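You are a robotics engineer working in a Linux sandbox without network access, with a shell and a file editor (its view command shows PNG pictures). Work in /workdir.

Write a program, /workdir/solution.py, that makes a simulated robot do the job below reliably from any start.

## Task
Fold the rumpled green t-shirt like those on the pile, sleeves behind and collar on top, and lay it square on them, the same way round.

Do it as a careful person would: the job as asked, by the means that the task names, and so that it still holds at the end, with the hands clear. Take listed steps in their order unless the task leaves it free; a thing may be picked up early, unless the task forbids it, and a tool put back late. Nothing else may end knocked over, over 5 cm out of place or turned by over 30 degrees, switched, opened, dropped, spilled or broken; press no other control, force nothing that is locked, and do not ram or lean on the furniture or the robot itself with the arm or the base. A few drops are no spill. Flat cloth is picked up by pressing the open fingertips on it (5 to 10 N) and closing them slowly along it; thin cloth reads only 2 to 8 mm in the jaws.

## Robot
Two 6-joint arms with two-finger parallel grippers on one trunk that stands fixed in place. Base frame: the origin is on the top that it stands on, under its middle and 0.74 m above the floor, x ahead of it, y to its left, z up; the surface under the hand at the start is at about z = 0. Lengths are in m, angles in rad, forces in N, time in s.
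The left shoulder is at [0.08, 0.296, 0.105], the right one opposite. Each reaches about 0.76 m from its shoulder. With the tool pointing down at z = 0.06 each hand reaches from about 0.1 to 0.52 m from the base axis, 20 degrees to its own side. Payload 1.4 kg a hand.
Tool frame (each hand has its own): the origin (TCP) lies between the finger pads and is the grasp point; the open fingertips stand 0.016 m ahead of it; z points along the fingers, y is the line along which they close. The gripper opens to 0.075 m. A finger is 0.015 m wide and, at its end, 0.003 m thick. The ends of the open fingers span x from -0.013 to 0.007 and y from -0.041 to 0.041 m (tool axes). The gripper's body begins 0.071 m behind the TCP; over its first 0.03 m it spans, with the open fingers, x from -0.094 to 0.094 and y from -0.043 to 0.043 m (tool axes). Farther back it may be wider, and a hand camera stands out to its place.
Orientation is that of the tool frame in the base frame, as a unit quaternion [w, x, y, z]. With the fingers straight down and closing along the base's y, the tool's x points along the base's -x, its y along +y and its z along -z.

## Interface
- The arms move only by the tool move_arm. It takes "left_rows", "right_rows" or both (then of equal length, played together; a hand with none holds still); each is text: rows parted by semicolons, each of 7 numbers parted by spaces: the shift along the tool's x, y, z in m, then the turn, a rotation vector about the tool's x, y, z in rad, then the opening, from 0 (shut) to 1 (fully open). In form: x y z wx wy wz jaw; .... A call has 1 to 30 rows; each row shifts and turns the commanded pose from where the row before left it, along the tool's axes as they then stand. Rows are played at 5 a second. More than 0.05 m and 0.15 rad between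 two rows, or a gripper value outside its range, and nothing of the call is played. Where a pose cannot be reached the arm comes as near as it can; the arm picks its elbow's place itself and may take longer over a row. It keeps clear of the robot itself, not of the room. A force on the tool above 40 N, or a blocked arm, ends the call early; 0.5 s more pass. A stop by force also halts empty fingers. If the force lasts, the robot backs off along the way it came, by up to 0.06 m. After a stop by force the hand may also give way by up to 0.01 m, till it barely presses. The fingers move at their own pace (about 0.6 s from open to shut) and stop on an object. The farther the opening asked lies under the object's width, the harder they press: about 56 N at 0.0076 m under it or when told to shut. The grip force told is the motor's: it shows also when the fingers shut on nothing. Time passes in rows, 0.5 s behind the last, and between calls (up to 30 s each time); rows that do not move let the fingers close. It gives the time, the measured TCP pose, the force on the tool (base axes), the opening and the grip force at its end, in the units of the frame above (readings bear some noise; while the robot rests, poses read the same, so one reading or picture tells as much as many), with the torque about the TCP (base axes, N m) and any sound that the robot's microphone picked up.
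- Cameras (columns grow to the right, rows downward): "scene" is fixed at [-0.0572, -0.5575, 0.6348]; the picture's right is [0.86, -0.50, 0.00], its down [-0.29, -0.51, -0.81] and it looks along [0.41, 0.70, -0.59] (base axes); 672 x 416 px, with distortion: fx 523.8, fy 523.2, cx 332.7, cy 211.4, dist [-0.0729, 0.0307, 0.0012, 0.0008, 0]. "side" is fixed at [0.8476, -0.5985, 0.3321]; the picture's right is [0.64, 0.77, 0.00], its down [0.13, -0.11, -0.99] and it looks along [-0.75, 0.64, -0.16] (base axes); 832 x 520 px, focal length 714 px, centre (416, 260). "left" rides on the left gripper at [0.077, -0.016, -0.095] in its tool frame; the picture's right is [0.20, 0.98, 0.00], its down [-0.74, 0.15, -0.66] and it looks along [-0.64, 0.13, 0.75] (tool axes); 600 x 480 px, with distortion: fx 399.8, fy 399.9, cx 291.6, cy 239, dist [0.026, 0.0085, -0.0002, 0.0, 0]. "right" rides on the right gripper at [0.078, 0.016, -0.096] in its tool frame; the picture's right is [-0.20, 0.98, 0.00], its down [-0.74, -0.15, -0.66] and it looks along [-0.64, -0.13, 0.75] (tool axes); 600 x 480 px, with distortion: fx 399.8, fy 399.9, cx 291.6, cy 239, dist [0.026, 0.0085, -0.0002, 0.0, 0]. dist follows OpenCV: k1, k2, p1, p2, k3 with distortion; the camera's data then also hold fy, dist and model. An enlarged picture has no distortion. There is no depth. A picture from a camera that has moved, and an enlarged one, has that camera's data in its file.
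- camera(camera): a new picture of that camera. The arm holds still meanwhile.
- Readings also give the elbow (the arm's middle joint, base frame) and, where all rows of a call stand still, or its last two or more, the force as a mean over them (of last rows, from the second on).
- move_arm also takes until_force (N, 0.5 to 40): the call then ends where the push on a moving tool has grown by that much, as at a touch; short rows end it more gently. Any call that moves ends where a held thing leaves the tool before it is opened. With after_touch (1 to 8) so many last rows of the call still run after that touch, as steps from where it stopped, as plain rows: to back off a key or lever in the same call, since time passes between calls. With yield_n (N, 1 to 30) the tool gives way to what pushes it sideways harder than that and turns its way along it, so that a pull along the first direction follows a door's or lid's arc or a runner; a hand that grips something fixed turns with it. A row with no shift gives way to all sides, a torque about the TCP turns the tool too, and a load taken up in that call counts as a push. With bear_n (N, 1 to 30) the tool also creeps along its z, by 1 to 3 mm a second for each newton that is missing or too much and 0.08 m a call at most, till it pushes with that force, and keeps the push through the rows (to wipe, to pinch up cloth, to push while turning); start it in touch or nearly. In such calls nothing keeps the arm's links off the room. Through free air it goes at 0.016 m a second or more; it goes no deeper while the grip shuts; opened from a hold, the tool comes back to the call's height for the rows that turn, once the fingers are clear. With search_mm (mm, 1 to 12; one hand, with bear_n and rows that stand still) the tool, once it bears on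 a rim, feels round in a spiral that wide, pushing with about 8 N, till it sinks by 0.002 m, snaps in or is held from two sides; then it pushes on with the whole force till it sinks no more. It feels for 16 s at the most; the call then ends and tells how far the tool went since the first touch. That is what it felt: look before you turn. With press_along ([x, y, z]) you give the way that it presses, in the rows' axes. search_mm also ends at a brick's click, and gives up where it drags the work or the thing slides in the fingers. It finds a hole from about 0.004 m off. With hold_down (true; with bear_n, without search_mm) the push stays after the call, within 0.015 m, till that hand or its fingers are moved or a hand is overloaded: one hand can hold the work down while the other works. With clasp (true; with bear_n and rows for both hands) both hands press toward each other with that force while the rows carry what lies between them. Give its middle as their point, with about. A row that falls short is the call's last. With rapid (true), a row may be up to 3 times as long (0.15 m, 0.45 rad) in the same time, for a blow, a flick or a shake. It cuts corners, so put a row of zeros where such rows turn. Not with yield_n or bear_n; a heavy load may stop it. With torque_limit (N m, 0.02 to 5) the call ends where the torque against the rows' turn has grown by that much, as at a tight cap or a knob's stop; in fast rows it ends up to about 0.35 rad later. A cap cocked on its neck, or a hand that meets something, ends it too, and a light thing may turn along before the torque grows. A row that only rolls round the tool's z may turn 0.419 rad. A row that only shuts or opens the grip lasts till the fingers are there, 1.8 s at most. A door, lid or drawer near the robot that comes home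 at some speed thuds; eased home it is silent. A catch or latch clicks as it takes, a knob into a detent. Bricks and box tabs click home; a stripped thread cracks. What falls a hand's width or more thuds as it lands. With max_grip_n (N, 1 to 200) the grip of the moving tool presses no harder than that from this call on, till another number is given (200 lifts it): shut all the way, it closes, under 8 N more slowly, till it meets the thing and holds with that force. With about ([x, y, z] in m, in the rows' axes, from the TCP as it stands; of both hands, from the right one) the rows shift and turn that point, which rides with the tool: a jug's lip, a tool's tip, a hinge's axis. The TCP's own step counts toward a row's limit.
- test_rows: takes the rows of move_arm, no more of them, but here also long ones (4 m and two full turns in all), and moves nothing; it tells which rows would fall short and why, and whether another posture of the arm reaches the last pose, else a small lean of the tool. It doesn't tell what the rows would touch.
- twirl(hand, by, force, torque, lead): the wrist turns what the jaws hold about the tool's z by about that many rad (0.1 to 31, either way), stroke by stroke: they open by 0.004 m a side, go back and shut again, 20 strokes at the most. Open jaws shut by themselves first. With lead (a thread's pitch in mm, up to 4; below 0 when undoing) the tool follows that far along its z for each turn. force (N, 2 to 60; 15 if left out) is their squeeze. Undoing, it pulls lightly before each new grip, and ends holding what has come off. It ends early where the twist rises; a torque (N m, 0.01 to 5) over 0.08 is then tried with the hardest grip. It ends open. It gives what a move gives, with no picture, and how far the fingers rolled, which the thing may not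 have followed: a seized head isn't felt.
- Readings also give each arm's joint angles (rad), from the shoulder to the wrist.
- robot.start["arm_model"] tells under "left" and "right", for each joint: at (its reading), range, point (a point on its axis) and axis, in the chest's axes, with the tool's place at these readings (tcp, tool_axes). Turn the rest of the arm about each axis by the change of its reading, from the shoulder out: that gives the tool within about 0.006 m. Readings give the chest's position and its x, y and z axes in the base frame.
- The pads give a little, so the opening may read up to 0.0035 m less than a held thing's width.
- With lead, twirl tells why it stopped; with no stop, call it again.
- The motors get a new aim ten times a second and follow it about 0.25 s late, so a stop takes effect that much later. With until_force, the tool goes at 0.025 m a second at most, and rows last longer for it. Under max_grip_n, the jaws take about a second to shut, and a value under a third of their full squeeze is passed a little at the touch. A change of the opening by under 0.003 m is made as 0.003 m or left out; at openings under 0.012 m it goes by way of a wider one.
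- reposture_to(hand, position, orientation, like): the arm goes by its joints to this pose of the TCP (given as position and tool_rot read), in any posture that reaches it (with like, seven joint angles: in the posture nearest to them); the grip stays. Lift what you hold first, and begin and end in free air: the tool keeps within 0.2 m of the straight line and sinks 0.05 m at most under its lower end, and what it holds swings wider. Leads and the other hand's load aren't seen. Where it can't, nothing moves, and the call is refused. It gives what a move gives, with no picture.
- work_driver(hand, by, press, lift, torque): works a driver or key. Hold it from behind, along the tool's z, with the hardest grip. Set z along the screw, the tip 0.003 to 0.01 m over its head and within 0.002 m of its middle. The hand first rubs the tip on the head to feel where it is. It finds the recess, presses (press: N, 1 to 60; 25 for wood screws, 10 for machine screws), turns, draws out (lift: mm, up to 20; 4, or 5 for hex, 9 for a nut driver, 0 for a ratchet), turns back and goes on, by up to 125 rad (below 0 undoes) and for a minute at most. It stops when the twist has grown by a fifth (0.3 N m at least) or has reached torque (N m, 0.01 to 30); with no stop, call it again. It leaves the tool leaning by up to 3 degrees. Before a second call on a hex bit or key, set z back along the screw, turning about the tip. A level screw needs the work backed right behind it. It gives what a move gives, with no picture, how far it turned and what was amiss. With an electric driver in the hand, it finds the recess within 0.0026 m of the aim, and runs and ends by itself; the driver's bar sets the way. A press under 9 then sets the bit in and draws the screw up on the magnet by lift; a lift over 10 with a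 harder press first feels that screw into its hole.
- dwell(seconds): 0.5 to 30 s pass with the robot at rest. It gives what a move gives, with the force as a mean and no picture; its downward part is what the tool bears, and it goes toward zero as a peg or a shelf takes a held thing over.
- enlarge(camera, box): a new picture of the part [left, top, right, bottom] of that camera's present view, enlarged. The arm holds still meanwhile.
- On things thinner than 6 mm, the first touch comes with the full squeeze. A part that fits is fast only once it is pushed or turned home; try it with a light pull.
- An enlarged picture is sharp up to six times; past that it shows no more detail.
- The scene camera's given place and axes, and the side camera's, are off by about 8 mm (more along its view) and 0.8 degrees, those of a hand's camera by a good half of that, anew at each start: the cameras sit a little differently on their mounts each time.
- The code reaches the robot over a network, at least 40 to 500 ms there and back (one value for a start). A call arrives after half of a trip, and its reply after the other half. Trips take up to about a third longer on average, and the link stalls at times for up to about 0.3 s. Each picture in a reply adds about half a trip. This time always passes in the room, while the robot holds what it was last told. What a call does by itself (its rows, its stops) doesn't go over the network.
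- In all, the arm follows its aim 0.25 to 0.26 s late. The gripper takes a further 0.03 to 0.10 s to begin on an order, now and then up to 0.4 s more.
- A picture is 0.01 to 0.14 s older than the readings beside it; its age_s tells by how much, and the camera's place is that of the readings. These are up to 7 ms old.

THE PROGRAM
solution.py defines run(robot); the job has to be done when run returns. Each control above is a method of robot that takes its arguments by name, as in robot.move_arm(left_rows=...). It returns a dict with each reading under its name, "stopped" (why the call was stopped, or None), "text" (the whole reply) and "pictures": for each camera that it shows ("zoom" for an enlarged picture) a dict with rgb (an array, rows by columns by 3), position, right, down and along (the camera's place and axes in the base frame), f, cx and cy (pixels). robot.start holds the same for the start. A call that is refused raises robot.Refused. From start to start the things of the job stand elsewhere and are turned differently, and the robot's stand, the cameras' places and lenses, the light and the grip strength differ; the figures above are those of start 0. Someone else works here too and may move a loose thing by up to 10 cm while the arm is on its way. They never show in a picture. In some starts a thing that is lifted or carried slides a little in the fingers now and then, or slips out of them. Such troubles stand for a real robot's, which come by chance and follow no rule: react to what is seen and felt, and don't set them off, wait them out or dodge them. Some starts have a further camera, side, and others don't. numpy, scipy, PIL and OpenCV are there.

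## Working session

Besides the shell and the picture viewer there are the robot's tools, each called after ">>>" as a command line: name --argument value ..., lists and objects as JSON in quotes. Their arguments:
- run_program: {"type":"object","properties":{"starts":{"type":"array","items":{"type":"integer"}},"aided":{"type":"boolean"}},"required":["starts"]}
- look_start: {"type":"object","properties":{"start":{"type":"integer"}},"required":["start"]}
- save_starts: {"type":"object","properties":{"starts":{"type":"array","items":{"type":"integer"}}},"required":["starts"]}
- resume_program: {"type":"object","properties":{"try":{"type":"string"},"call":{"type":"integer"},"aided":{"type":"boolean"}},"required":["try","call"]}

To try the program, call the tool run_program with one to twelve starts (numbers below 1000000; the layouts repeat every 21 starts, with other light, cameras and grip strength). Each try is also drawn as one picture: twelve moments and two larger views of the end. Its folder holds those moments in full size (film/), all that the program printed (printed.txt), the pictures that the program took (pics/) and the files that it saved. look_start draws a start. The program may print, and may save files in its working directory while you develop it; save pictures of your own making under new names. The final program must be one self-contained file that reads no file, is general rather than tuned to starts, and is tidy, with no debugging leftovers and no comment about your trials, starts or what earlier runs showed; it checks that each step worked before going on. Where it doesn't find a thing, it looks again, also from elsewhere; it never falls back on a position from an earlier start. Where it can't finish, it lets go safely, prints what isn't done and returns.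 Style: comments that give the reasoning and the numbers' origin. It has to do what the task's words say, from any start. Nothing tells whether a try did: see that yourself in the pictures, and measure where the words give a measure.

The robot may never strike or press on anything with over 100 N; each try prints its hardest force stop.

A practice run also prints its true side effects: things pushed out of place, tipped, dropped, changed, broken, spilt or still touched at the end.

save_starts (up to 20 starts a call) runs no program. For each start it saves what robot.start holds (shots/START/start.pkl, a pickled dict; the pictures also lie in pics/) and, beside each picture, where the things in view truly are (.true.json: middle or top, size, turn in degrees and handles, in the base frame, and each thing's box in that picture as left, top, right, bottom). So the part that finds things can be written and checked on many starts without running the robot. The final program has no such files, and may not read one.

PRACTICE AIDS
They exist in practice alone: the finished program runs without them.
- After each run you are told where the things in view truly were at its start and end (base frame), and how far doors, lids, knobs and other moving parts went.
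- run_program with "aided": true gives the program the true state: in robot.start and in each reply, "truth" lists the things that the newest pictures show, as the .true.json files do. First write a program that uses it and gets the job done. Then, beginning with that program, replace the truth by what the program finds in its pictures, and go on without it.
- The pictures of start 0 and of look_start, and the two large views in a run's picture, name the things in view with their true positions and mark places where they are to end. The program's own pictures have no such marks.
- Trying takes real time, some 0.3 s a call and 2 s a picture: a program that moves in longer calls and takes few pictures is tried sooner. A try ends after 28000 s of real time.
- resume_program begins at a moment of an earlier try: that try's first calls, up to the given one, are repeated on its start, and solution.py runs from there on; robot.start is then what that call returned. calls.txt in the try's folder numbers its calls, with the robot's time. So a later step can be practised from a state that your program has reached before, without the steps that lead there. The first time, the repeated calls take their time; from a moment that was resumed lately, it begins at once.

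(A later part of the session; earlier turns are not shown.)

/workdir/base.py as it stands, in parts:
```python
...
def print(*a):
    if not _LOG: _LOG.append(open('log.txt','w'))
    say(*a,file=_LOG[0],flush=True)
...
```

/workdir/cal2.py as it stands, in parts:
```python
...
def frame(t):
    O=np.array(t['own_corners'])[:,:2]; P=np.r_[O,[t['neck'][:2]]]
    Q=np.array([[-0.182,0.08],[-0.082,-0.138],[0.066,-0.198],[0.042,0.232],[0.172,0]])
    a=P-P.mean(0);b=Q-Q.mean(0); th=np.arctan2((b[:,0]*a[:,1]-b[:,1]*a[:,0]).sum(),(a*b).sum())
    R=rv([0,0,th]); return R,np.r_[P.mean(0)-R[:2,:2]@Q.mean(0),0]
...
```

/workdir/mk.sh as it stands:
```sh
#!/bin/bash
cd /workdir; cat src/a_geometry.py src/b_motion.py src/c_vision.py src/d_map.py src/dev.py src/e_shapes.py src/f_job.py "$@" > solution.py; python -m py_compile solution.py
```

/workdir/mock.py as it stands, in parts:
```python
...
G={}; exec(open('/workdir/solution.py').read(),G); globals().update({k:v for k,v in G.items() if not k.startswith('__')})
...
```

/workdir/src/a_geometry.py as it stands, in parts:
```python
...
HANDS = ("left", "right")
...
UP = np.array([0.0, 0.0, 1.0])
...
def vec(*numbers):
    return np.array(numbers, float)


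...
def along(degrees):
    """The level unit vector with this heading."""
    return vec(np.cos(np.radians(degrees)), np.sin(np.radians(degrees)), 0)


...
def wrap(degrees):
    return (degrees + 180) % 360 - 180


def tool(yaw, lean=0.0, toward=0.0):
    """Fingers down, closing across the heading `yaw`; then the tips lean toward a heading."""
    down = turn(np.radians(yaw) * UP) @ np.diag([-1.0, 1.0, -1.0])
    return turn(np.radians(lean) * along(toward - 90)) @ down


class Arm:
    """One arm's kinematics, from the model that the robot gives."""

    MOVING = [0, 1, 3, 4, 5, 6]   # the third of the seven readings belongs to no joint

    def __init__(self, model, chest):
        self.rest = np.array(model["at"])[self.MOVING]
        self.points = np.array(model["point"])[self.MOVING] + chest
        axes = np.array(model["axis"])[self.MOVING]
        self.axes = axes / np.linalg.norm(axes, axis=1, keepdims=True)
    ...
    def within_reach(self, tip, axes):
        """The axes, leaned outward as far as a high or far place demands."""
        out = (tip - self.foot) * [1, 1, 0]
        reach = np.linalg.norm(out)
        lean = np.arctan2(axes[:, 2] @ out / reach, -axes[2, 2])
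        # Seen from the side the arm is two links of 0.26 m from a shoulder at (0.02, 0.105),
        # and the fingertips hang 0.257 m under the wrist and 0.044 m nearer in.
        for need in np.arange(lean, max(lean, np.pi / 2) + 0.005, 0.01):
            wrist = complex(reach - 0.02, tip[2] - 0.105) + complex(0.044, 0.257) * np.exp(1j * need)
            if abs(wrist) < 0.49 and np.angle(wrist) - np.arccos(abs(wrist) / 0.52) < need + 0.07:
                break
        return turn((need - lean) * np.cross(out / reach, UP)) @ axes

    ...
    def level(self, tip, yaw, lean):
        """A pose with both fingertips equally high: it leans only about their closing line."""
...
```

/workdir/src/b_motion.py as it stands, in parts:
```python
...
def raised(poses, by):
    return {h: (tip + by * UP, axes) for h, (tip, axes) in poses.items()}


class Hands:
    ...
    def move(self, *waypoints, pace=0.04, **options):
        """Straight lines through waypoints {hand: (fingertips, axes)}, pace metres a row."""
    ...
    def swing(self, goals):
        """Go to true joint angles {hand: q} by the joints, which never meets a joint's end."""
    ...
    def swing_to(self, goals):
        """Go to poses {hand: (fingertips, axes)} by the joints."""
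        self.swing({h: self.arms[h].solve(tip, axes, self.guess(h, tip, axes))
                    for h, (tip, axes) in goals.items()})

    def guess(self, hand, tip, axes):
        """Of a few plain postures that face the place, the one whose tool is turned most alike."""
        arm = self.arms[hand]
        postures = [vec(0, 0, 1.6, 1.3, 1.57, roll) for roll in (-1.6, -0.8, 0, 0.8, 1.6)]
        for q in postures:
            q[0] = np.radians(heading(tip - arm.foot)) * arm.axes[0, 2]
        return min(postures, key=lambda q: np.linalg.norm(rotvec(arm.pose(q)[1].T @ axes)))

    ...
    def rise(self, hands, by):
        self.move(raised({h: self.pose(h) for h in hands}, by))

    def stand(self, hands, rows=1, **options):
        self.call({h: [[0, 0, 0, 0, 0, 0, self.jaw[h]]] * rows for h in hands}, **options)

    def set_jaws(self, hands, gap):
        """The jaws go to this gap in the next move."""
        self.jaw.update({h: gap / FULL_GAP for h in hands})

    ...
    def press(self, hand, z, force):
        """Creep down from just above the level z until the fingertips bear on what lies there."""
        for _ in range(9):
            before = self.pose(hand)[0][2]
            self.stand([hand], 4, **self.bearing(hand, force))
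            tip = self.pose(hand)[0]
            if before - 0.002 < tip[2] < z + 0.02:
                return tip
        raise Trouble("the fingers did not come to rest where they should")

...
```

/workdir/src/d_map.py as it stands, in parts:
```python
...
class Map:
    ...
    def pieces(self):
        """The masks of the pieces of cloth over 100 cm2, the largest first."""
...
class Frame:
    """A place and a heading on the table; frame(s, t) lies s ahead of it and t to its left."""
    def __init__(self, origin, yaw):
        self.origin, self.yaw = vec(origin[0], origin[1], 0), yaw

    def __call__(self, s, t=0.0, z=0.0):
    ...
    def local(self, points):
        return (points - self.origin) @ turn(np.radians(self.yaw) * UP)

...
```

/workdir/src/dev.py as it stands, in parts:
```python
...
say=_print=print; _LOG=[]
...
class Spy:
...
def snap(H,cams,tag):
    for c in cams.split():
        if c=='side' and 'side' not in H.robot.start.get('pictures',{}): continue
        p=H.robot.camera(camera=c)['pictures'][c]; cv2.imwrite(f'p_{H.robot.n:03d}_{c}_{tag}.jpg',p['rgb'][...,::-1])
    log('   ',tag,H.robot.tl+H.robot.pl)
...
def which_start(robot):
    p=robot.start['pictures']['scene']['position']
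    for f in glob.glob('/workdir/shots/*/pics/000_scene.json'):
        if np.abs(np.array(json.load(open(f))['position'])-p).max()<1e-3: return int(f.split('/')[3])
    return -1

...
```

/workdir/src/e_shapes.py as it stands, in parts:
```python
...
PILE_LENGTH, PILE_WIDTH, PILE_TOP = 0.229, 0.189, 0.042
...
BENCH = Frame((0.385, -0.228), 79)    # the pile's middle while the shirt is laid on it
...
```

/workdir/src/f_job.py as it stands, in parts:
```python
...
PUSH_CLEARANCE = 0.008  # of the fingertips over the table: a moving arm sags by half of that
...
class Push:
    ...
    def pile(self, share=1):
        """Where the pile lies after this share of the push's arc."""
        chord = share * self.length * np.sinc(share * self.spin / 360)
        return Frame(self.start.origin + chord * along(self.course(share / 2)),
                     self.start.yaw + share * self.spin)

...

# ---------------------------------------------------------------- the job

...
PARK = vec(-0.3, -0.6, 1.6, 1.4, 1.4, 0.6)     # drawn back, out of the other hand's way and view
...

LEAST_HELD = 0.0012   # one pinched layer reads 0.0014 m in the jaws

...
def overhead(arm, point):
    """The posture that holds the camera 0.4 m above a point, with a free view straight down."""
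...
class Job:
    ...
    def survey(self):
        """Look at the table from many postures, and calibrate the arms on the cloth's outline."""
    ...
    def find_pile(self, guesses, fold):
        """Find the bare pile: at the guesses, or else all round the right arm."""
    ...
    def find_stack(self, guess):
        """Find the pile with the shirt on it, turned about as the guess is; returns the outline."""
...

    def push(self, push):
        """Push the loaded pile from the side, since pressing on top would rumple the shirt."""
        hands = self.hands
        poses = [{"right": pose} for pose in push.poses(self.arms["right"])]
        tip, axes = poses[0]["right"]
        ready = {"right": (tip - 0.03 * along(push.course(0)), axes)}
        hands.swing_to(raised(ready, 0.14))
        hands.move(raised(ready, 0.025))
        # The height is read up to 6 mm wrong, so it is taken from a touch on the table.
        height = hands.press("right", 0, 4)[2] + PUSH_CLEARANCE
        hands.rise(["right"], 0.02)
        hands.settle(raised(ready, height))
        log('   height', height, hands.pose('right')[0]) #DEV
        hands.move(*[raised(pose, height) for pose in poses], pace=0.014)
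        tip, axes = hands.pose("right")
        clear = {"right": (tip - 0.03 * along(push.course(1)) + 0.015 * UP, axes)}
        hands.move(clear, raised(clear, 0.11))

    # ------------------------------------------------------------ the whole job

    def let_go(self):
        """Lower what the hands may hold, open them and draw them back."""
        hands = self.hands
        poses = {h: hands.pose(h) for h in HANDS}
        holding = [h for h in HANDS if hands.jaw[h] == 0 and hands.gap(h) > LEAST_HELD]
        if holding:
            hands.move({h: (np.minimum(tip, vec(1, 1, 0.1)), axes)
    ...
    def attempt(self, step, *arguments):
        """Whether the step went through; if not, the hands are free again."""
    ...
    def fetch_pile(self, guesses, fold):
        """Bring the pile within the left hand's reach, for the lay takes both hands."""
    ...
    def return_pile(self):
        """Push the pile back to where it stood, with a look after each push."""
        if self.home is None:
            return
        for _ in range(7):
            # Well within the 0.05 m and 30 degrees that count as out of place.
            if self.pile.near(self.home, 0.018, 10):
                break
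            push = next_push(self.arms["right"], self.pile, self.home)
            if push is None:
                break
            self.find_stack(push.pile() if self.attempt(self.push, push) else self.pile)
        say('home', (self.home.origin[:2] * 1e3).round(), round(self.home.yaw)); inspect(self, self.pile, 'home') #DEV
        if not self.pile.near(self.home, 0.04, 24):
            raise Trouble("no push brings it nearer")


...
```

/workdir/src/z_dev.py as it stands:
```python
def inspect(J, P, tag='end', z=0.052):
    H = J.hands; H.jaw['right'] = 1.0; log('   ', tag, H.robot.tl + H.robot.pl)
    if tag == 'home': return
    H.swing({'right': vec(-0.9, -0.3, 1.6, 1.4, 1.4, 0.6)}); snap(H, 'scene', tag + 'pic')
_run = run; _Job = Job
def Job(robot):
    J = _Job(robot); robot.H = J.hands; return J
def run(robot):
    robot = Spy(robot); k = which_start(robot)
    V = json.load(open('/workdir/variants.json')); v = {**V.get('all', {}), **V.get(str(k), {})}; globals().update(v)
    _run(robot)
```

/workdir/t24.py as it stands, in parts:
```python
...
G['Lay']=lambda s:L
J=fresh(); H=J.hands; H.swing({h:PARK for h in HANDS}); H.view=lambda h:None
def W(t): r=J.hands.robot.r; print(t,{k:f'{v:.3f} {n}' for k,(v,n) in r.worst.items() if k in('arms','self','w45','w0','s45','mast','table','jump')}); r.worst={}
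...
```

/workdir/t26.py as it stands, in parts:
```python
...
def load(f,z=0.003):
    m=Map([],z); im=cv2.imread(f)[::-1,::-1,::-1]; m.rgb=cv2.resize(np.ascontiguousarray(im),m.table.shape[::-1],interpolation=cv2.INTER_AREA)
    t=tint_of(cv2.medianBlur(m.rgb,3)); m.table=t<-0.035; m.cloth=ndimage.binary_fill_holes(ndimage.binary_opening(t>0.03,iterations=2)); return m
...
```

```bash
cd /workdir && cp -r src keep/src_040 && python - <<'E'
s=open('src/f_job.py').read()
i=s.index('# ---------------------------------------------------------------- the job')
open('src/f_job.py','w').write('\n\n'+s[i:])
E
cat > src/e_push.py <<'E'


# ---------------------------------------------------------------- planning pushes

WALL, EDGE = 0.39, -0.195   # from the pile's own place: the wall ahead, the table's edge aside
RUN_UP = 0.045              # a push begins this far behind the pile
# Degrees of turn in a metre of pushing, at the most; the long edges give the longer lever.
CURVE = {-90: 350, 90: 350, 0: 200, 180: 125}


def unit(degrees):
    return np.exp(1j * np.radians(degrees))


class Push:
    """A push on one edge of the pile, `facing` degrees from the way that its collar points.

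    The fingers are too slippery to push askew: the pile goes square to that edge while it turns.
    Places are complex numbers here, and places and yaws may be whole arrays.
    """

    def __init__(self, facing, camera_first, length, curve):
        self.facing, self.length, self.curve = facing, length, curve * CURVE[facing]
        # The fingers are upright on the camera's side and slope on the other. To push with that
        # one the hand leans back as far as the camera, which then nears the table, allows.
        self.roll, self.lean = (180, 5) if camera_first else (0, 36)
        # Both fingers, 0.04 m from the hand's middle, stay 0.02 m inside the pile's corners.
        depth, breadth = np.roll([PILE_LENGTH, PILE_WIDTH], facing // 90)
        self.contact = complex(-depth / 2 - 0.005, -np.clip(1.4 * curve, -1, 1) * (breadth / 2 - 0.06))
        # Each push brings errors of its own, and more so a long one, or one with the slope.
        self.effort = 1 + length / 0.2 + 0.2 * (not camera_first)

    def moved(self, place, yaw, far):
        """The pile's place and yaw once it has gone this far."""
        spin = self.curve * max(far, 0)
        return place + far * np.sinc(spin / 360) * unit(yaw + self.facing + spin / 2), yaw + spin

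    def way(self, place, yaw, step):
        """The fingertips' place and the hand's yaw, step by step from the start of the run-up."""
        for far in np.linspace(-RUN_UP, self.length, 2 + int((RUN_UP + self.length) / step)):
            middle, facing = self.moved(place, yaw, far)
            facing = facing + self.facing
            yield middle + self.contact * unit(facing), facing + self.roll


def pushes(lengths, curves):
    return [Push(*kind) for kind in product(CURVE, (True, False), lengths, curves)]


class Route:
    """Chooses the pushes that bring the pile home, and keeps it clear of dead ends on the way.

    For a grid of places and yaws it works out how much effort is still to be expected from there.
    """

    GRAIN = vec(0.015, 0.015, 5)      # of x, y and yaw
    SCATTER = vec(0.009, 0.009, 3.5)  # of where a push leaves the pile
    LOST = 30                         # counts for a pile that cannot be brought home

    def __init__(self, arm, home, start):
        self.foot, self.home, self.home_yaw = complex(*arm.foot[:2]), home.place, home.yaw
        ends = [(*frame.origin[:2], frame.yaw) for frame in (home, start)]
        self.corner, margin = np.min(ends, 0) - 7 * self.GRAIN, 8 * self.GRAIN
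        x, y, yaw = np.ix_(*map(np.arange, self.corner, np.max(ends, 0) + margin, self.GRAIN))
        place, options = x + 1j * y, []
        for push in pushes((0.04, 0.06, 0.085, 0.115, 0.15, 0.2, 0.26), (-1, -0.5, 0, 0.5, 1)):
            able = self.able(push, place, yaw)
            options.append((push.effort, able, self.cells(push, place, yaw)[:, able]))
        left = self.miss(place, yaw)
        for _ in range(7):   # each round looks one push farther ahead
            self.expected = ndimage.gaussian_filter(left, self.SCATTER / self.GRAIN, mode="nearest")
            for effort, able, cells in options:
                left[able] = np.minimum(left[able], effort + self.read(cells))

    def miss(self, place, yaw):
        """What it counts to leave the pile here: 0.015 m or 10 degrees off equals one push."""
        return np.minimum(np.abs((place - self.home) / 0.015) ** 2
                          + ((yaw - self.home_yaw) / 10) ** 2, self.LOST)

    def able(self, push, place, yaw):
        """Whether the arm can make this push, clear of itself, the wall and the table's edge."""
        fine, lean = True, np.radians(push.lean)
        for tip, facing in push.way(place, yaw, 0.07):
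            out, ahead = tip - self.foot, unit(facing)
            reach, roll = np.abs(out), np.angle(ahead / out)
            # The camera stands out behind the hand, the fingers' slopes stand 0.094 m out ahead,
            # and the wrist's motor 0.125 m outward; the last two lie 0.09 and 0.19 m up the hand.
            camera = out - ahead * (0.1 * np.cos(lean) + 0.12 * np.sin(lean))
            parts = (tip + ahead * (0.094 - 0.09 * np.sin(lean)),
                     tip + 0.125 * out / reach - ahead * 0.19 * np.sin(lean))
            fine = (fine & (reach > 0.2) & (np.abs(camera) > 0.12) & (np.abs(roll) < 1.9)
                    & (np.abs(wrist_of(reach, 0, lean * np.cos(roll))) < 0.5)
                    & (((tip - self.home) / unit(self.home_yaw)).imag > EDGE + 0.02))
            for part in parts:
                fine &= ((part - self.home) / unit(self.home_yaw)).real < WALL - 0.02
        return fine

    def cells(self, push, place, yaw):
        place, yaw = push.moved(place, yaw, push.length)
        state = np.stack(np.broadcast_arrays(place.real, place.imag, yaw), -1)
        return np.moveaxis((state - self.corner) / self.GRAIN, -1, 0)

    def read(self, cells):
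        return ndimage.map_coordinates(self.expected, cells, order=1, cval=self.LOST)

    def next_push(self, pile):
        """The best push from where the pile lies; None if it is best left there."""
        best, least = None, self.miss(pile.place, pile.yaw)
        for push in pushes(np.arange(0.035, 0.27, 0.01), np.linspace(-1, 1, 11)):
            effort = push.effort + self.read(self.cells(push, pile.place, pile.yaw)[:, None])[0]
            if effort < least and self.able(push, pile.place, pile.yaw):
                best, least = push, effort
        if best: say('plan', round(least, 1), best.facing, best.lean, round(best.length * 1e3), round(best.curve * best.length)) #DEV
        return best
E
python - <<'E'
import re
p='/workdir/src/a_geometry.py'; s=open(p).read()
s=s.replace('''        # Seen from the side the arm is two links of 0.26 m from a shoulder at (0.02, 0.105),
        # and the fingertips hang 0.257 m under the wrist and 0.044 m nearer in.
        for need in np.arange(lean, max(lean, np.pi / 2) + 0.005, 0.01):
            wrist = complex(reach - 0.02, tip[2] - 0.105) + complex(0.044, 0.257) * np.exp(1j * need)
''','''        for need in np.arange(lean, max(lean, np.pi / 2) + 0.005, 0.01):
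            wrist = wrist_of(reach, tip[2], need)   # two links of 0.26 m have to get it there
''')
s=s.replace('''class Arm:
''','''def wrist_of(reach, z, lean):
    """Seen from the side, where the wrist lies from the shoulder, as outward + 1j * upward."""
    # The shoulder is 0.02 m out and 0.105 m up. Unleaned, the fingertips hang 0.257 m under the
    # wrist and 0.044 m nearer in.
    return reach - 0.02 + 1j * (z - 0.105) + complex(0.044, 0.257) * np.exp(1j * lean)


class Arm:
''')
open(p,'w').write(s)
p='/workdir/src/d_map.py'; s=open(p).read()
s=s.replace('''        self.origin, self.yaw = vec(origin[0], origin[1], 0), yaw
''','''        self.origin, self.yaw = vec(origin[0], origin[1], 0), wrap(yaw)
        self.place = complex(origin[0], origin[1])
''')
open(p,'w').write(s)
p='/workdir/src/f_job.py'; s=open(p).read()
i=s.index('    def push(self, push):'); j=s.index('    # ------------------------------------------------------------ the whole job')
s=s[:i]+'''    def push(self, push):
        """Push the loaded pile from the side, since pressing on top would rumple the shirt."""
        hands, start = self.hands, (self.pile.place, self.pile.yaw)
        way = [{"right": (vec(tip.real, tip.imag, 0), tool(yaw, push.lean, yaw))}
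               for tip, yaw in push.way(*start, PUSH_STEP)]
        hands.swing_to(raised(way[0], 0.14))
        hands.move(raised(way[0], 0.025))
        # The fingertips have to stay low enough to meet the pile's lower piece, which is 0.021 m
        # thick. So their height is taken from a touch on the table, and set anew at each step.
        table = hands.press("right", 0, 4)[2]
        hands.rise(["right"], 0.015)
        place, yaw = push.moved(*start, push.length)
        self.pile = Frame((place.real, place.imag), yaw)
        heights = [] #DEV
        for pose in way[1:]:
            hands.move(raised(pose, table + PUSH_CLEARANCE), pace=0.014)
            heights.append(round((hands.pose('right')[0][2] - table) * 1e3)) #DEV
        say('  table', round(table * 1e3), heights) #DEV
        tip, axes = hands.pose("right")
        clear = {"right": (tip - 0.03 * along(yaw + push.facing) + 0.015 * UP, axes)}
        hands.move(clear, raised(clear, 0.11))

'''+s[j:]
i=s.index('        for _ in range(7):\n            # Well within'); j=s.index("        say('home'")
s=s[:i]+'''        route = Route(self.arms["right"], self.home, self.pile)
        for _ in range(10):
            push = route.next_push(self.pile)
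            if push is None:
                break
            self.attempt(self.push, push)
            self.find_stack(self.pile)
'''+s[j:]
s=s.replace("LEAST_HELD = 0.0012 ","PUSH_STEP, PUSH_CLEARANCE = 0.025, 0.005\nLEAST_HELD = 0.0012 ")
open(p,'w').write(s)
p='/workdir/src/b_motion.py'; s=open(p).read()
s=s.replace('''            if before - 0.002 < tip[2] < z + 0.02:
                return tip
''','''            if tip[2] < z - 0.02:
                break
            if before - 0.002 < tip[2] < z + 0.02:
                return tip
''')
open(p,'w').write(s)
E
sed -i 's#src/e_shapes.py src/f_job.py#src/e_shapes.py src/e_push.py src/f_job.py#' mk.sh && ./mk.sh src/z_dev.py
cat > t30.py <<'E'
exec(open('/workdir/t24.py').read().split("if __name__")[0])
import time,sys
rng=np.random.default_rng(0); arm=H.arms['right']
for c,a in (((.506,-.296),46),((.541,-.331),46),((.298,-.417),1),((.248,-.467),1),((.198,-.517),1)):
    P=Frame(c,a); t=time.time(); R=Route(arm,P,BENCH); print('==',c,round(time.time()-t,1),R.expected.shape)
    res=[]
    for k in range(12):
        G['say']=print if k<2 else (lambda *a:None)
        S=Frame(BENCH.origin+np.r_[rng.normal(0,.01,2),0],79+rng.normal(0,4))
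        for i in range(10):
            p=R.next_push(S)
            if p is None: break
            if k<3: J.pile=S; G['say']=lambda *a:None; H.swing({"right": overhead(H.arms["right"], S.origin)}); J.push(p); G['say']=print if k<2 else (lambda *a:None)
            q,y=p.moved(S.place,S.yaw,p.length); sp=y-S.yaw
            q+=complex(*rng.normal(0,.006+.04*p.length,2)); y+=rng.normal(0,3)-sp*rng.uniform(-.05,.25); S=Frame((q.real,q.imag),y)
        res.append((i,round(abs(S.place-P.place)*1e3),round(S.yaw-a)))
        if k<2: print()
    w=J.hands.robot.r.worst; print(res,{k:f'{w[k][0]:.3f} {w[k][1]}' for k in ('w0' if a==1 else 'w45','self','mast','ik','jump','elbow')}); J.hands.robot.r.worst={}
E
sed -i 's/^J=fresh()/J=fresh(True)/' t24.py; time python t30.py
```

```text
== (0.506, -0.296) 0.9 (24, 20, 22)
plan 3.2 -90 36 135 -38

plan 2.9 -90 36 125 -26

[(1, 1, 4), (1, 10, -6), (1, 11, 2), (1, 14, 6), (1, 6, 3), (1, 24, 2), (1, 29, 1), (1, 15, -4), (1, 9, -4), (1, 29, 3), (1, 31, 2), (1, 10, 4)] {'w45': '-0.045 lw2', 'self': '0.065 r', 'mast': '0.066 rcam', 'ik': '-0.000 r', 'jump': '-0.175 r', 'elbow': '1.230 r'}
== (0.541, -0.331) 1.0 (26, 22, 22)
plan 4.5 -90 36 205 -43

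plan 4.1 -90 36 175 -37

[(1, 23, -5), (1, 22, 1), (1, 3, -4), (2, 19, 3), (2, 16, -6), (1, 17, -4), (2, 27, -4), (1, 8, 7), (1, 17, -3), (1, 19, 4), (1, 37, 9), (2, 15, -3)] {'w45': '0.111 lbody', 'self': '0.042 r', 'mast': '0.070 rcam', 'ik': '-0.000 r', 'jump': '-0.184 r', 'elbow': '1.024 r'}
== (0.298, -0.417) 1.5 (21, 28, 31)
plan 7.2 90 5 145 -41
plan 5.5 -90 5 135 -47
plan 3.7 -90 5 135 9

plan 7.2 180 5 135 -17
plan 5.6 90 5 75 -26
plan 2.8 -90 5 115 -32

[(3, 21, 4), (3, 18, 12), (3, 12, 8), (3, 15, -10), (5, 21, 0), (3, 18, 12), (4, 17, -2), (4, 11, 0), (3, 18, 0), (3, 2, 0), (2, 22, -5), (3, 12, 3)] {'w0': '-0.027 rw2', 'self': '0.015 r', 'mast': '0.074 rbody', 'ik': '-0.000 r', 'jump': '-0.160 r', 'elbow': '0.888 r'}
== (0.248, -0.467) 1.9 (25, 31, 31)
plan 8.8 180 5 135 -17
plan 7.0 90 5 95 -33
plan 5.3 -90 5 205 -43
plan 2.5 180 5 55 7

plan 8.7 180 5 195 -24
plan 7.6 90 5 125 -44
plan 12.6 90 5 35 -7
plan 5.0 -90 5 155 -43

[(4, 7, -7), (4, 21, -3), (4, 13, 7), (4, 10, 5), (4, 16, -1), (4, 12, -2), (4, 15, 0), (4, 14, -9), (4, 16, -2), (4, 4, -2), (4, 12, 8), (3, 11, -3)] {'w0': '-0.001 rw2', 'self': '0.013 r', 'mast': '0.065 rbody', 'ik': '-0.000 r', 'jump': '-0.192 r', 'elbow': '0.893 r'}
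== (0.198, -0.517) 2.5 (28, 35, 31)
plan 9.0 180 5 265 -33
plan 7.0 180 5 95 -12
plan 5.3 0 5 125 -25
plan 4.0 180 5 65 -8

plan 9.1 180 5 265 -33
plan 6.2 180 5 175 -22
plan 4.9 0 5 115 -23
plan 3.5 180 5 35 -4

[(4, 11, 12), (4, 11, 2), (4, 5, 0), (5, 13, 8), (4, 19, 8), (3, 14, 16), (6, 13, -4), (3, 9, 13), (8, 10, -1), (4, 10, 6), (5, 7, 12), (5, 21, 8)] {'w0': '0.041 rw2', 'self': '0.018 r', 'mast': '0.110 relbow', 'ik': '-0.000 r', 'jump': '-0.174 r', 'elbow': '0.894 r'}
real	0m27.771s
user	0m27.623s
sys	0m0.327s
```

```bash
cd /workdir && sed -i 's/np.abs(camera) > 0.12)/np.abs(camera) > 0.13)/' src/e_push.py && cat > src/z_pile.py <<'E'
def run(robot):
    robot = Spy(robot); J = Job(robot); H = robot.H = J.hands; k = which_start(robot)
    V = json.load(open('/workdir/variants.json')); vs = V.get(str(k), [{}])
    def rel():
        b = robot.both
        if len(b) < 2: return b
        d = complex(b[0][0] - b[1][0], b[0][1] - b[1][1]) * np.exp(-1j * np.radians(b[1][2])); return f"true {b[1]} lower {d.real:.0f},{d.imag:.0f},{b[0][2] - b[1][2]}"
    def show(t, p): say(t, (p.origin[:2]*1e3).round(), round(p.yaw), rel())
    def find_stack(guess):
        J.find_pile([guess.origin], None); e = guess.local(J.pile.origin); show(f'  err {e[0]*1e3:.0f},{e[1]*1e3:.0f},{J.pile.yaw-guess.yaw:.0f}', J.pile)
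    J.find_stack = find_stack
    try:
        scene = J.survey(); guess = [scene.middle(p) for p in scene.pieces()[1:]]
        P = scene.points[scene.pieces()[0]]; c = P[(P @ along(-70)) > np.percentile(P @ along(-70), 85)].mean(0)
        g = {'left': H.arms['left'].level(c, -70, 15)}; H.swing_to(raised(g, .1)); H.set_jaws(['left'], .05); H.move(raised(g, .03)); H.press('left', .01, 8)
        H.set_jaws(['left'], 0); H.stand(['left']); H.rise(['left'], .04); H.move(raised(g, .15), {'left': (vec(.27, .13, .15), tool(-40))}, {'left': (vec(.27, .16, .04), tool(-40))}); H.set_jaws(['left'], .075); H.stand(['left']); H.rise(['left'], .15)
        for v in vs:
            say(v); globals().update(v)
            J.fetch_pile(guess, None); show('bench', J.pile); J.return_pile(); guess = [J.pile.origin]
    except Exception as e:
        import traceback; say('TROUBLE', traceback.format_exc()[-300:]); snap(H, 'scene', 'trouble')
    H.swing({h: PARK for h in HANDS})
E
echo '{}' > variants.json; ./mk.sh src/z_pile.py
```

```text
(no output)
```

>>> run_program --starts '[2,3,9,5,4,17,10,23]' --aided true

```text
start 2: the program ran to its end; ended at 251 s after 140 calls; force stops 0; side effects: none; picture: runs/041_start2/film.png
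truly, at the start (base frame, m): green t-shirt middle [0.291, -0.058, 0.009], its own corners (two of the hem, then the upper outer ends) [[0.174, 0.104, 0.002], [0.151, -0.135, 0.002], [0.247, -0.262, 0.002], [0.444, 0.121, 0.003]], the middle of its top edge [0.44, -0.145, 0.002], 63% lying open; folded green t-shirt middle [0.248, -0.467, 0.031], turned -89.0 degrees; folded green t-shirt middle [0.259, -0.474, 0.01], turned -91.0 degrees
truly, at the end (base frame, m): green t-shirt middle [0.26, 0.05, 0.016], its own corners (two of the hem, then the upper outer ends) [[0.169, 0.11, 0.002], [0.172, -0.133, 0.009], [0.264, 0.109, 0.023], [0.448, 0.1, 0.002]], the middle of its top edge [0.32, 0.177, 0.002], 39% lying open; folded green t-shirt middle [0.265, -0.469, 0.031], turned -102.0 degrees; folded green t-shirt middle [0.274, -0.476, 0.01], turned -101.0 degrees
{}
fetched [ 372. -226.] 59  pile [362, -223, -30.0]
fetched [ 388. -231.] 75  pile [379, -229, -15.0]
bench [ 388. -231.] 75 true [379, -229, 75] lower 10,-9,-3
plan 8.7 180 5 155 -19
  table 2 [0, 7, 7, 6, 5, 5, 6, 6, 6]
  err -4,-12,10 [ 332. -382.] 66 true [326, -376, 65] lower 4,-4,-2
plan 7.0 90 5 115 -40
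  table 0 [4, 5, 7, 5, 6, 5, 7]
  err -1,5,4 [ 248. -299.] 30 true [242, -295, 29] lower 5,-10,-2
plan 5.2 -90 5 185 -39
  table 3 [8, 6, 6, 5, 6, 6, 4, 6, 5, 5]
  err -10,-3,-2 [ 269. -479.] -11 true [265, -469, -12] lower 10,-5,1
home [ 252. -476.] 1
TROUBLE  1294, in return_pile
    say('home', (self.home.origin[:2] * 1e3).round(), round(self.home.yaw)); inspect(self, self.pile, 'home') #DEV
                                                                             ^^^^^^^
NameError: name 'inspect' is not defined. Did you forget to import 'inspect'?

start 3: the program ran to its end; ended at 291 s after 149 calls; force stops 0; side effects: none; picture: runs/041_start3/film.png
truly, at the start (base frame, m): green t-shirt middle [0.274, -0.023, 0.009], its own corners (two of the hem, then the upper outer ends) [[0.162, 0.141, 0.002], [0.131, -0.097, 0.002], [0.224, -0.226, 0.002], [0.432, 0.151, 0.003]], the middle of its top edge [0.42, -0.115, 0.002], 64% lying open; folded green t-shirt middle [0.298, -0.417, 0.031], turned -89.0 degrees; folded green t-shirt middle [0.309, -0.424, 0.01], turned -91.0 degrees
truly, at the end (base frame, m): green t-shirt middle [0.262, 0.057, 0.018], its own corners (two of the hem, then the upper outer ends) [[0.162, 0.143, 0.002], [0.137, -0.098, 0.005], [0.301, 0.112, 0.012], [0.445, 0.109, 0.002]], the middle of its top edge [0.332, 0.153, 0.002], 37% lying open; folded green t-shirt middle [0.294, -0.421, 0.031], turned -93.0 degrees; folded green t-shirt middle [0.304, -0.421, 0.01], turned -92.0 degrees
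{}
fetched [ 371. -231.] 53  pile [374, -230, -37.0]
fetched [ 389. -235.] 70  pile [393, -235, -21.0]
fetched [ 387. -235.] 77  pile [391, -234, -14.0]
bench [ 387. -235.] 77 true [391, -234, 76] lower 9,-9,-3
plan 7.4 180 5 135 -17
  table 1 [1, 6, 7, 6, 6, 5, 6, 6]
  err -5,-13,9 [ 347. -370.] 69 true [352, -366, 68] lower 5,-4,-3
plan 5.5 90 5 115 -40
  table 1 [1, 7, 6, 6, 6, 5, 6]
  err 0,8,3 [ 258. -289.] 32 true [265, -285, 30] lower 5,-10,-1
plan 2.9 -90 5 145 -30
  table 4 [6, 7, 6, 4, 5, 5, 6, 6]
  err -10,-4,-3 [ 289. -430.] -1 true [294, -421, -3] lower 10,1,1
home [ 293. -425.] 2
TROUBLE  1294, in return_pile
    say('home', (self.home.origin[:2] * 1e3).round(), round(self.home.yaw)); inspect(self, self.pile, 'home') #DEV
                                                                             ^^^^^^^
NameError: name 'inspect' is not defined. Did you forget to import 'inspect'?

start 9: the program ran to its end; ended at 370 s after 209 calls; force stops 0; side effects: none; picture: runs/041_start9/film.png
truly, at the start (base frame, m): green t-shirt middle [0.221, -0.092, 0.009], its own corners (two of the hem, then the upper outer ends) [[0.087, 0.056, 0.002], [0.09, -0.184, 0.002], [0.199, -0.3, 0.002], [0.354, 0.102, 0.003]], the middle of its top edge [0.378, -0.162, 0.002], 64% lying open; folded green t-shirt middle [0.198, -0.517, 0.031], turned -89.0 degrees; folded green t-shirt middle [0.209, -0.524, 0.01], turned -91.0 degrees
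truly, at the end (base frame, m): green t-shirt middle [0.223, 0.051, 0.014], its own corners (two of the hem, then the upper outer ends) [[0.065, 0.061, 0.002], [0.199, -0.127, 0.002], [0.281, 0.13, 0.016], [0.37, 0.113, 0.002]], the middle of its top edge [0.316, 0.143, 0.004], 38% lying open; folded green t-shirt middle [0.188, -0.516, 0.031], turned -73.0 degrees; folded green t-shirt middle [0.197, -0.517, 0.01], turned -71.0 degrees
{}
fetched [ 377. -225.] 65  pile [360, -228, -25.0]
fetched [ 388. -229.] 74  pile [373, -233, -16.0]
bench [ 388. -229.] 74 true [373, -233, 74] lower 7,-10,-4
plan 9.1 180 5 155 -12
  table 3 [1, 7, 6, 7, 6, 6, 5, 6, 6]
  err 2,-7,8 [ 337. -374.] 70 true [322, -376, 70] lower 4,-8,-3
plan 8.2 180 5 235 -29
  table 0 [6, 6, 6, 6, 5, 5, 7, 6, 5, 4, 5, 6]
  err -2,-11,12 [ 211. -575.] 52 true [196, -572, 52] lower 3,-8,-3
plan 6.8 0 5 125 -25
  table 9 [6, 7, 7, 4, 7, 4, 7]
  err 11,6,9 [ 313. -485.] 37 true [297, -485, 35] lower -5,-9,0
plan 6.3 180 5 105 -13
  table 2 [2, 6, 7, 6, 5, 5, 6]
  err 1,-14,8 [ 229. -550.] 32 true [214, -548, 30] lower 4,-8,1
plan 5.4 0 5 75 -15
  table 7 [10, 7, 4, 5, 6]
  err 8,5,6 [ 304. -512.] 22 true [287, -512, 20] lower 2,-6,1
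plan 4.3 180 5 95 -12
  table 2 [1, 6, 7, 5, 6, 6]
  err 0,-14,8 [ 215. -553.] 18 true [200, -550, 17] lower 8,-4,1
plan 4.8 90 5 35 0
  table 8 [4, 5, 6, 7]
  err -1,1,1 [ 203. -519.] 19 true [188, -516, 17] lower 8,-4,2
home [ 214. -521.] 2
TROUBLE  1294, in return_pile
    say('home', (self.home.origin[:2] * 1e3).round(), round(self.home.yaw)); inspect(self, self.pile, 'home') #DEV
                                                                             ^^^^^^^
NameError: name 'inspect' is not defined. Did you forget to import 'inspect'?

start 5: the program ran to its end; ended at 145 s after 80 calls; force stops 0; side effects: none; picture: runs/041_start5/film.png
truly, at the start (base frame, m): green t-shirt middle [0.228, -0.015, 0.009], its own corners (two of the hem, then the upper outer ends) [[0.035, -0.062, 0.002], [0.247, -0.174, 0.002], [0.401, -0.133, 0.002], [0.121, 0.195, 0.003]], the middle of its top edge [0.365, 0.09, 0.002], 64% lying open; folded green t-shirt middle [0.506, -0.296, 0.031], turned -44.0 degrees; folded green t-shirt middle [0.519, -0.294, 0.01], turned -46.0 degrees
truly, at the end (base frame, m): green t-shirt middle [0.217, 0.053, 0.014], its own corners (two of the hem, then the upper outer ends) [[0.072, -0.093, 0.002], [0.298, -0.076, 0.002], [0.283, 0.107, 0.032], [0.122, 0.202, 0.001]], the middle of its top edge [0.35, 0.085, 0.014], 43% lying open; folded green t-shirt middle [0.51, -0.275, 0.031], turned -44.0 degrees; folded green t-shirt middle [0.511, -0.259, 0.01], turned -43.0 degrees
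{}
fetched [ 386. -211.] 82  pile [371, -210, -7.0]
bench [ 386. -211.] 82 true [371, -210, 83] lower 7,-9,-3
plan 4.3 -90 36 155 -43
  table 11 [4, 6, 6, 7, 8, 9, 9, 10, 9]
  err 11,2,8 [ 525. -277.] 47 true [510, -275, 46] lower 12,10,1
home [ 522. -300.] 45
TROUBLE  1294, in return_pile
    say('home', (self.home.origin[:2] * 1e3).round(), round(self.home.yaw)); inspect(self, self.pile, 'home') #DEV
                                                                             ^^^^^^^
NameError: name 'inspect' is not defined. Did you forget to import 'inspect'?

start 4: the program ran to its end; ended at 164 s after 100 calls; force stops 0; side effects: none; picture: runs/041_start4/film.png
truly, at the start (base frame, m): green t-shirt middle [0.243, 0.03, 0.009], its own corners (two of the hem, then the upper outer ends) [[0.047, 0.069, 0.002], [0.193, -0.122, 0.002], [0.349, -0.15, 0.002], [0.233, 0.265, 0.003]], the middle of its top edge [0.41, 0.068, 0.002], 63% lying open; folded green t-shirt middle [0.541, -0.331, 0.031], turned -44.0 degrees; folded green t-shirt middle [0.554, -0.329, 0.01], turned -46.0 degrees
truly, at the end (base frame, m): green t-shirt middle [0.22, 0.084, 0.013], its own corners (two of the hem, then the upper outer ends) [[0.047, 0.069, 0.002], [0.208, -0.111, 0.002], [0.298, 0.131, 0.014], [0.241, 0.262, 0.002]], the middle of its top edge [0.35, 0.149, 0.006], 42% lying open; folded green t-shirt middle [0.553, -0.312, 0.031], turned -48.0 degrees; folded green t-shirt middle [0.557, -0.301, 0.01], turned -46.0 degrees
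{}
fetched [ 395. -213.] 81  pile [376, -207, -8.0]
bench [ 395. -213.] 81 true [376, -207, 82] lower 7,-11,-3
plan 5.3 -90 36 125 -44
  table 11 [9, 5, 8, 9, 9, 9, 9]
  err 11,2,9 [ 507. -267.] 47 true [488, -258, 47] lower 13,5,1
plan 4.0 -90 36 85 -6
  table 8 [9, 8, 10, 12, 12, 13]
  err 7,2,2 [ 570. -322.] 42 true [553, -312, 42] lower 10,5,2
home [ 558. -341.] 46
TROUBLE  1294, in return_pile
    say('home', (self.home.origin[:2] * 1e3).round(), round(self.home.yaw)); inspect(self, self.pile, 'home') #DEV
                                                                             ^^^^^^^
NameError: name 'inspect' is not defined. Did you forget to import 'inspect'?

start 17: the program ran to its end; ended at 361 s after 188 calls; force stops 0; side effects: none; picture: runs/041_start17/film.png
truly, at the start (base frame, m): green t-shirt middle [0.279, -0.172, 0.009], its own corners (two of the hem, then the upper outer ends) [[0.107, -0.072, 0.002], [0.182, -0.3, 0.002], [0.322, -0.377, 0.002], [0.347, 0.054, 0.003]], the middle of its top edge [0.45, -0.191, 0.002], 64% lying open; folded green t-shirt middle [0.198, -0.517, 0.031], turned -89.0 degrees
truly, at the end (base frame, m): green t-shirt middle [0.25, 0.049, 0.015], its own corners (two of the hem, then the upper outer ends) [[0.089, -0.038, 0.002], [0.305, -0.115, 0.002], [0.284, 0.125, 0.014], [0.335, 0.165, 0.002]], the middle of its top edge [0.332, 0.153, 0.007], 39% lying open; folded green t-shirt middle [0.202, -0.508, 0.031], turned -92.0 degrees; folded green t-shirt middle [0.209, -0.51, 0.01], turned -92.0 degrees
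{}
fetched [ 373. -230.] 66  pile [365, -245, -26.0]
fetched [ 385. -230.] 75  pile [378, -246, -17.0]
bench [ 385. -230.] 75 true [378, -246, 73] lower 9,-8,-3
plan 9.7 180 5 125 -6
  table 5 [0, 6, 7, 6, 5, 6, 6]
  err 1,-5,3 [ 351. -350.] 72 true [340, -365, 69] lower 5,-5,-3
plan 8.3 180 5 245 -31
  table 3 [4, 5, 6, 5, 5, 5, 6, 6, 5, 7, 7, 7]
  err 6,-14,12 [ 229. -558.] 53 true [209, -568, 50] lower 2,-6,-2
plan 7.2 0 5 105 -21
  table 8 [6, 6, 7, 4, 5, 7, 4]
  err 7,3,7 [ 311. -482.] 39 true [294, -495, 36] lower -4,-7,-1
plan 6.3 90 5 75 -26
  table 8 [4, 8, 6, 7, 5]
  err -3,2,3 [ 274. -414.] 16 true [259, -425, 14] lower 2,-0,-1
plan 4.4 -90 5 95 -20
  table 0 [8, 6, 5, 5, 6, 6]
  err -3,2,0 [ 282. -505.] -3 true [264, -515, -6] lower 1,-3,1
plan 2.4 180 5 65 6
  table 5 [4, 5, 7, 6, 6]
  err 4,5,-3 [ 221. -500.] 1 true [202, -508, -2] lower 7,-2,0
home [ 219. -508.] 3
TROUBLE  1294, in return_pile
    say('home', (self.home.origin[:2] * 1e3).round(), round(self.home.yaw)); inspect(self, self.pile, 'home') #DEV
                                                                             ^^^^^^^
NameError: name 'inspect' is not defined. Did you forget to import 'inspect'?

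start 10: the program ran to its end; ended at 269 s after 149 calls; force stops 0; side effects: none; picture: runs/041_start10/film.png
truly, at the start (base frame, m): green t-shirt middle [0.291, 0.029, 0.009], its own corners (two of the hem, then the upper outer ends) [[0.136, 0.155, 0.002], [0.176, -0.082, 0.002], [0.302, -0.179, 0.002], [0.392, 0.242, 0.003]], the middle of its top edge [0.457, -0.016, 0.002], 64% lying open; folded green t-shirt middle [0.298, -0.417, 0.031], turned -89.0 degrees; folded green t-shirt middle [0.309, -0.424, 0.01], turned -91.0 degrees
truly, at the end (base frame, m): green t-shirt middle [0.268, 0.092, 0.017], its own corners (two of the hem, then the upper outer ends) [[0.136, 0.156, 0.002], [0.175, -0.082, 0.002], [0.276, 0.098, 0.056], [0.403, 0.228, 0.002]], the middle of its top edge [0.353, 0.183, 0.006], 38% lying open; folded green t-shirt middle [0.275, -0.42, 0.031], turned -93.0 degrees; folded green t-shirt middle [0.285, -0.421, 0.01], turned -92.0 degrees
{}
fetched [ 373. -232.] 51  pile [360, -230, -38.0]
fetched [ 391. -232.] 68  pile [379, -231, -22.0]
fetched [ 390. -231.] 75  pile [379, -231, -15.0]
bench [ 390. -231.] 75 true [379, -231, 75] lower 7,-11,-4
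plan 7.1 180 5 135 -17
  table 3 [2, 6, 6, 6, 6, 5, 5, 4]
  err -5,-6,8 [ 338. -362.] 66 true [330, -360, 66] lower 3,-6,-4
plan 5.7 90 5 105 -37
  table 1 [1, 6, 7, 6, 6, 5, 6]
  err -1,10,3 [ 256. -284.] 32 true [247, -284, 33] lower 4,-11,-3
plan 3.1 -90 5 145 -30
  table 4 [9, 6, 6, 4, 5, 6, 5, 4]
  err -15,-3,-4 [ 282. -424.] -2 true [275, -420, -3] lower 10,-0,1
home [ 305. -421.] 1
TROUBLE  1294, in return_pile
    say('home', (self.home.origin[:2] * 1e3).round(), round(self.home.yaw)); inspect(self, self.pile, 'home') #DEV
                                                                             ^^^^^^^
NameError: name 'inspect' is not defined. Did you forget to import 'inspect'?

start 23: the program ran to its end; ended at 278 s after 167 calls; force stops 0; side effects: none; picture: runs/041_start23/film.png
truly, at the start (base frame, m): green t-shirt middle [0.291, -0.058, 0.009], its own corners (two of the hem, then the upper outer ends) [[0.174, 0.104, 0.002], [0.151, -0.135, 0.002], [0.247, -0.262, 0.002], [0.444, 0.121, 0.003]], the middle of its top edge [0.44, -0.145, 0.002], 63% lying open; folded green t-shirt middle [0.248, -0.467, 0.031], turned -89.0 degrees; folded green t-shirt middle [0.259, -0.474, 0.01], turned -91.0 degrees
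truly, at the end (base frame, m): green t-shirt middle [0.257, 0.068, 0.016], its own corners (two of the hem, then the upper outer ends) [[0.158, 0.122, 0.002], [0.208, -0.114, 0.007], [0.231, 0.085, 0.04], [0.446, 0.104, 0.002]], the middle of its top edge [0.324, 0.189, 0.01], 36% lying open; folded green t-shirt middle [0.242, -0.462, 0.031], turned -93.0 degrees; folded green t-shirt middle [0.253, -0.462, 0.01], turned -92.0 degrees
{}
fetched [ 371. -227.] 56  pile [361, -224, -34.0]
fetched [ 387. -234.] 70  pile [379, -231, -20.0]
fetched [ 385. -234.] 75  pile [377, -231, -15.0]
bench [ 385. -234.] 75 true [377, -231, 75] lower 9,-9,-3
plan 8.6 180 5 145 -18
  table 2 [0, 6, 7, 5, 4, 5, 7, 6]
  err -3,-14,11 [ 335. -376.] 67 true [330, -370, 67] lower 5,-3,-3
plan 7.0 90 5 115 -40
  table 0 [2, 7, 6, 5, 6, 6, 5]
  err 5,2,1 [ 256. -294.] 28 true [246, -290, 30] lower 6,-9,-1
plan 4.7 -90 5 185 -26
  table 2 [8, 6, 5, 2, 6, 6, 4, 5, 4, 6]
  err -16,-3,-3 [ 288. -475.] -1 true [283, -466, -2] lower 12,0,1
plan 2.1 180 5 35 3
  table 1 [3, 6, 6, 6]
  err -7,5,-3 [ 246. -470.] -2 true [242, -462, -3] lower 11,1,1
home [ 251. -476.] 1
TROUBLE  1294, in return_pile
    say('home', (self.home.origin[:2] * 1e3).round(), round(self.home.yaw)); inspect(self, self.pile, 'home') #DEV
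                                                                             ^^^^^^^
NameError: name 'inspect' is not defined. Did you forget to import 'inspect'?
```

```bash
cd /workdir; for s in 0 2 3 4 10 23 9; do echo "== $s"; n=$(grep state runs/040_start$s/printed.txt | head -1 | cut -d' ' -f2); awk "/^\[$n\]/,0" runs/040_start$s/log.txt | awk '/gaps/,0' | head -7 | cut -c1-150; grep "^pile" runs/040_start$s/log.txt | tail -1;  grep "^lay" runs/040_start$s/log.txt | tail -1; grep "pinch miss" runs/040_start$s/log.txt | tail -1; done
```

```text
== 0
pile [ 0.392 -0.217  0.   ] 77 0.21 0.174 1010
lay [ 0.349 -0.027  0.   ] 74.1 0.0044 0.216 [np.float64(0.207), np.float64(0.213), np.float64(0.214), np.float64(0.219), np.float64(0.205)]
   pinch miss {'left': array([ 2., -1.,  4.]), 'right': array([3., 5., 8.])}
== 2
pile [ 0.383 -0.238  0.   ] 76 0.208 0.178 1075
lay [ 0.345 -0.028  0.   ] 73.0 0.003 0.236 [np.float64(0.21), np.float64(0.236), np.float64(0.223), np.float64(0.236), np.float64(0.214)]
   pinch miss {'left': array([1., 0., 2.]), 'right': array([1., 2., 5.])}
== 3
pile [ 0.389 -0.239  0.   ] 76 0.21 0.173 957
lay [ 0.349 -0.027  0.   ] 75.0 0.0019 0.222 [np.float64(0.204), np.float64(0.219), np.float64(0.208), np.float64(0.223), np.float64(0.203)]
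   pinch miss {'left': array([ 0., -0.,  3.]), 'right': array([3., 5., 4.])}
== 4
pile [ 0.392 -0.219  0.   ] 80 0.21 0.176 1055
lay [ 0.329 -0.024  0.   ] 72.9 0.0065 0.23 [np.float64(0.201), np.float64(0.223), np.float64(0.225), np.float64(0.234), np.float64(0.206)]
   pinch miss {'left': array([ 1., -1.,  4.]), 'right': array([3., 5., 7.])}
== 10
pile [ 0.382 -0.242  0.   ] 72 0.209 0.173 1019
lay [ 0.338 -0.03   0.   ] 74.3 0.0033 0.225 [np.float64(0.203), np.float64(0.223), np.float64(0.213), np.float64(0.227), np.float64(0.208)]
   pinch miss {'left': array([ 1., -2.,  2.]), 'right': array([3., 4., 6.])}
== 23
pile [ 0.383 -0.24   0.   ] 71 0.207 0.172 1103
lay [ 0.344 -0.031  0.   ] 73.0 0.0024 0.222 [np.float64(0.202), np.float64(0.219), np.float64(0.211), np.float64(0.222), np.float64(0.203)]
   pinch miss {'left': array([ 1., -0.,  2.]), 'right': array([2., 3., 6.])}
== 9
pile [ 0.384 -0.236  0.   ] 76 0.204 0.178 1145
lay [ 0.342 -0.031  0.   ] 75.9 0.0038 0.214 [np.float64(0.193), np.float64(0.205), np.float64(0.207), np.float64(0.218), np.float64(0.2)]
   pinch miss {'left': array([-0., -1., -0.]), 'right': array([3., 4., 4.])}
```

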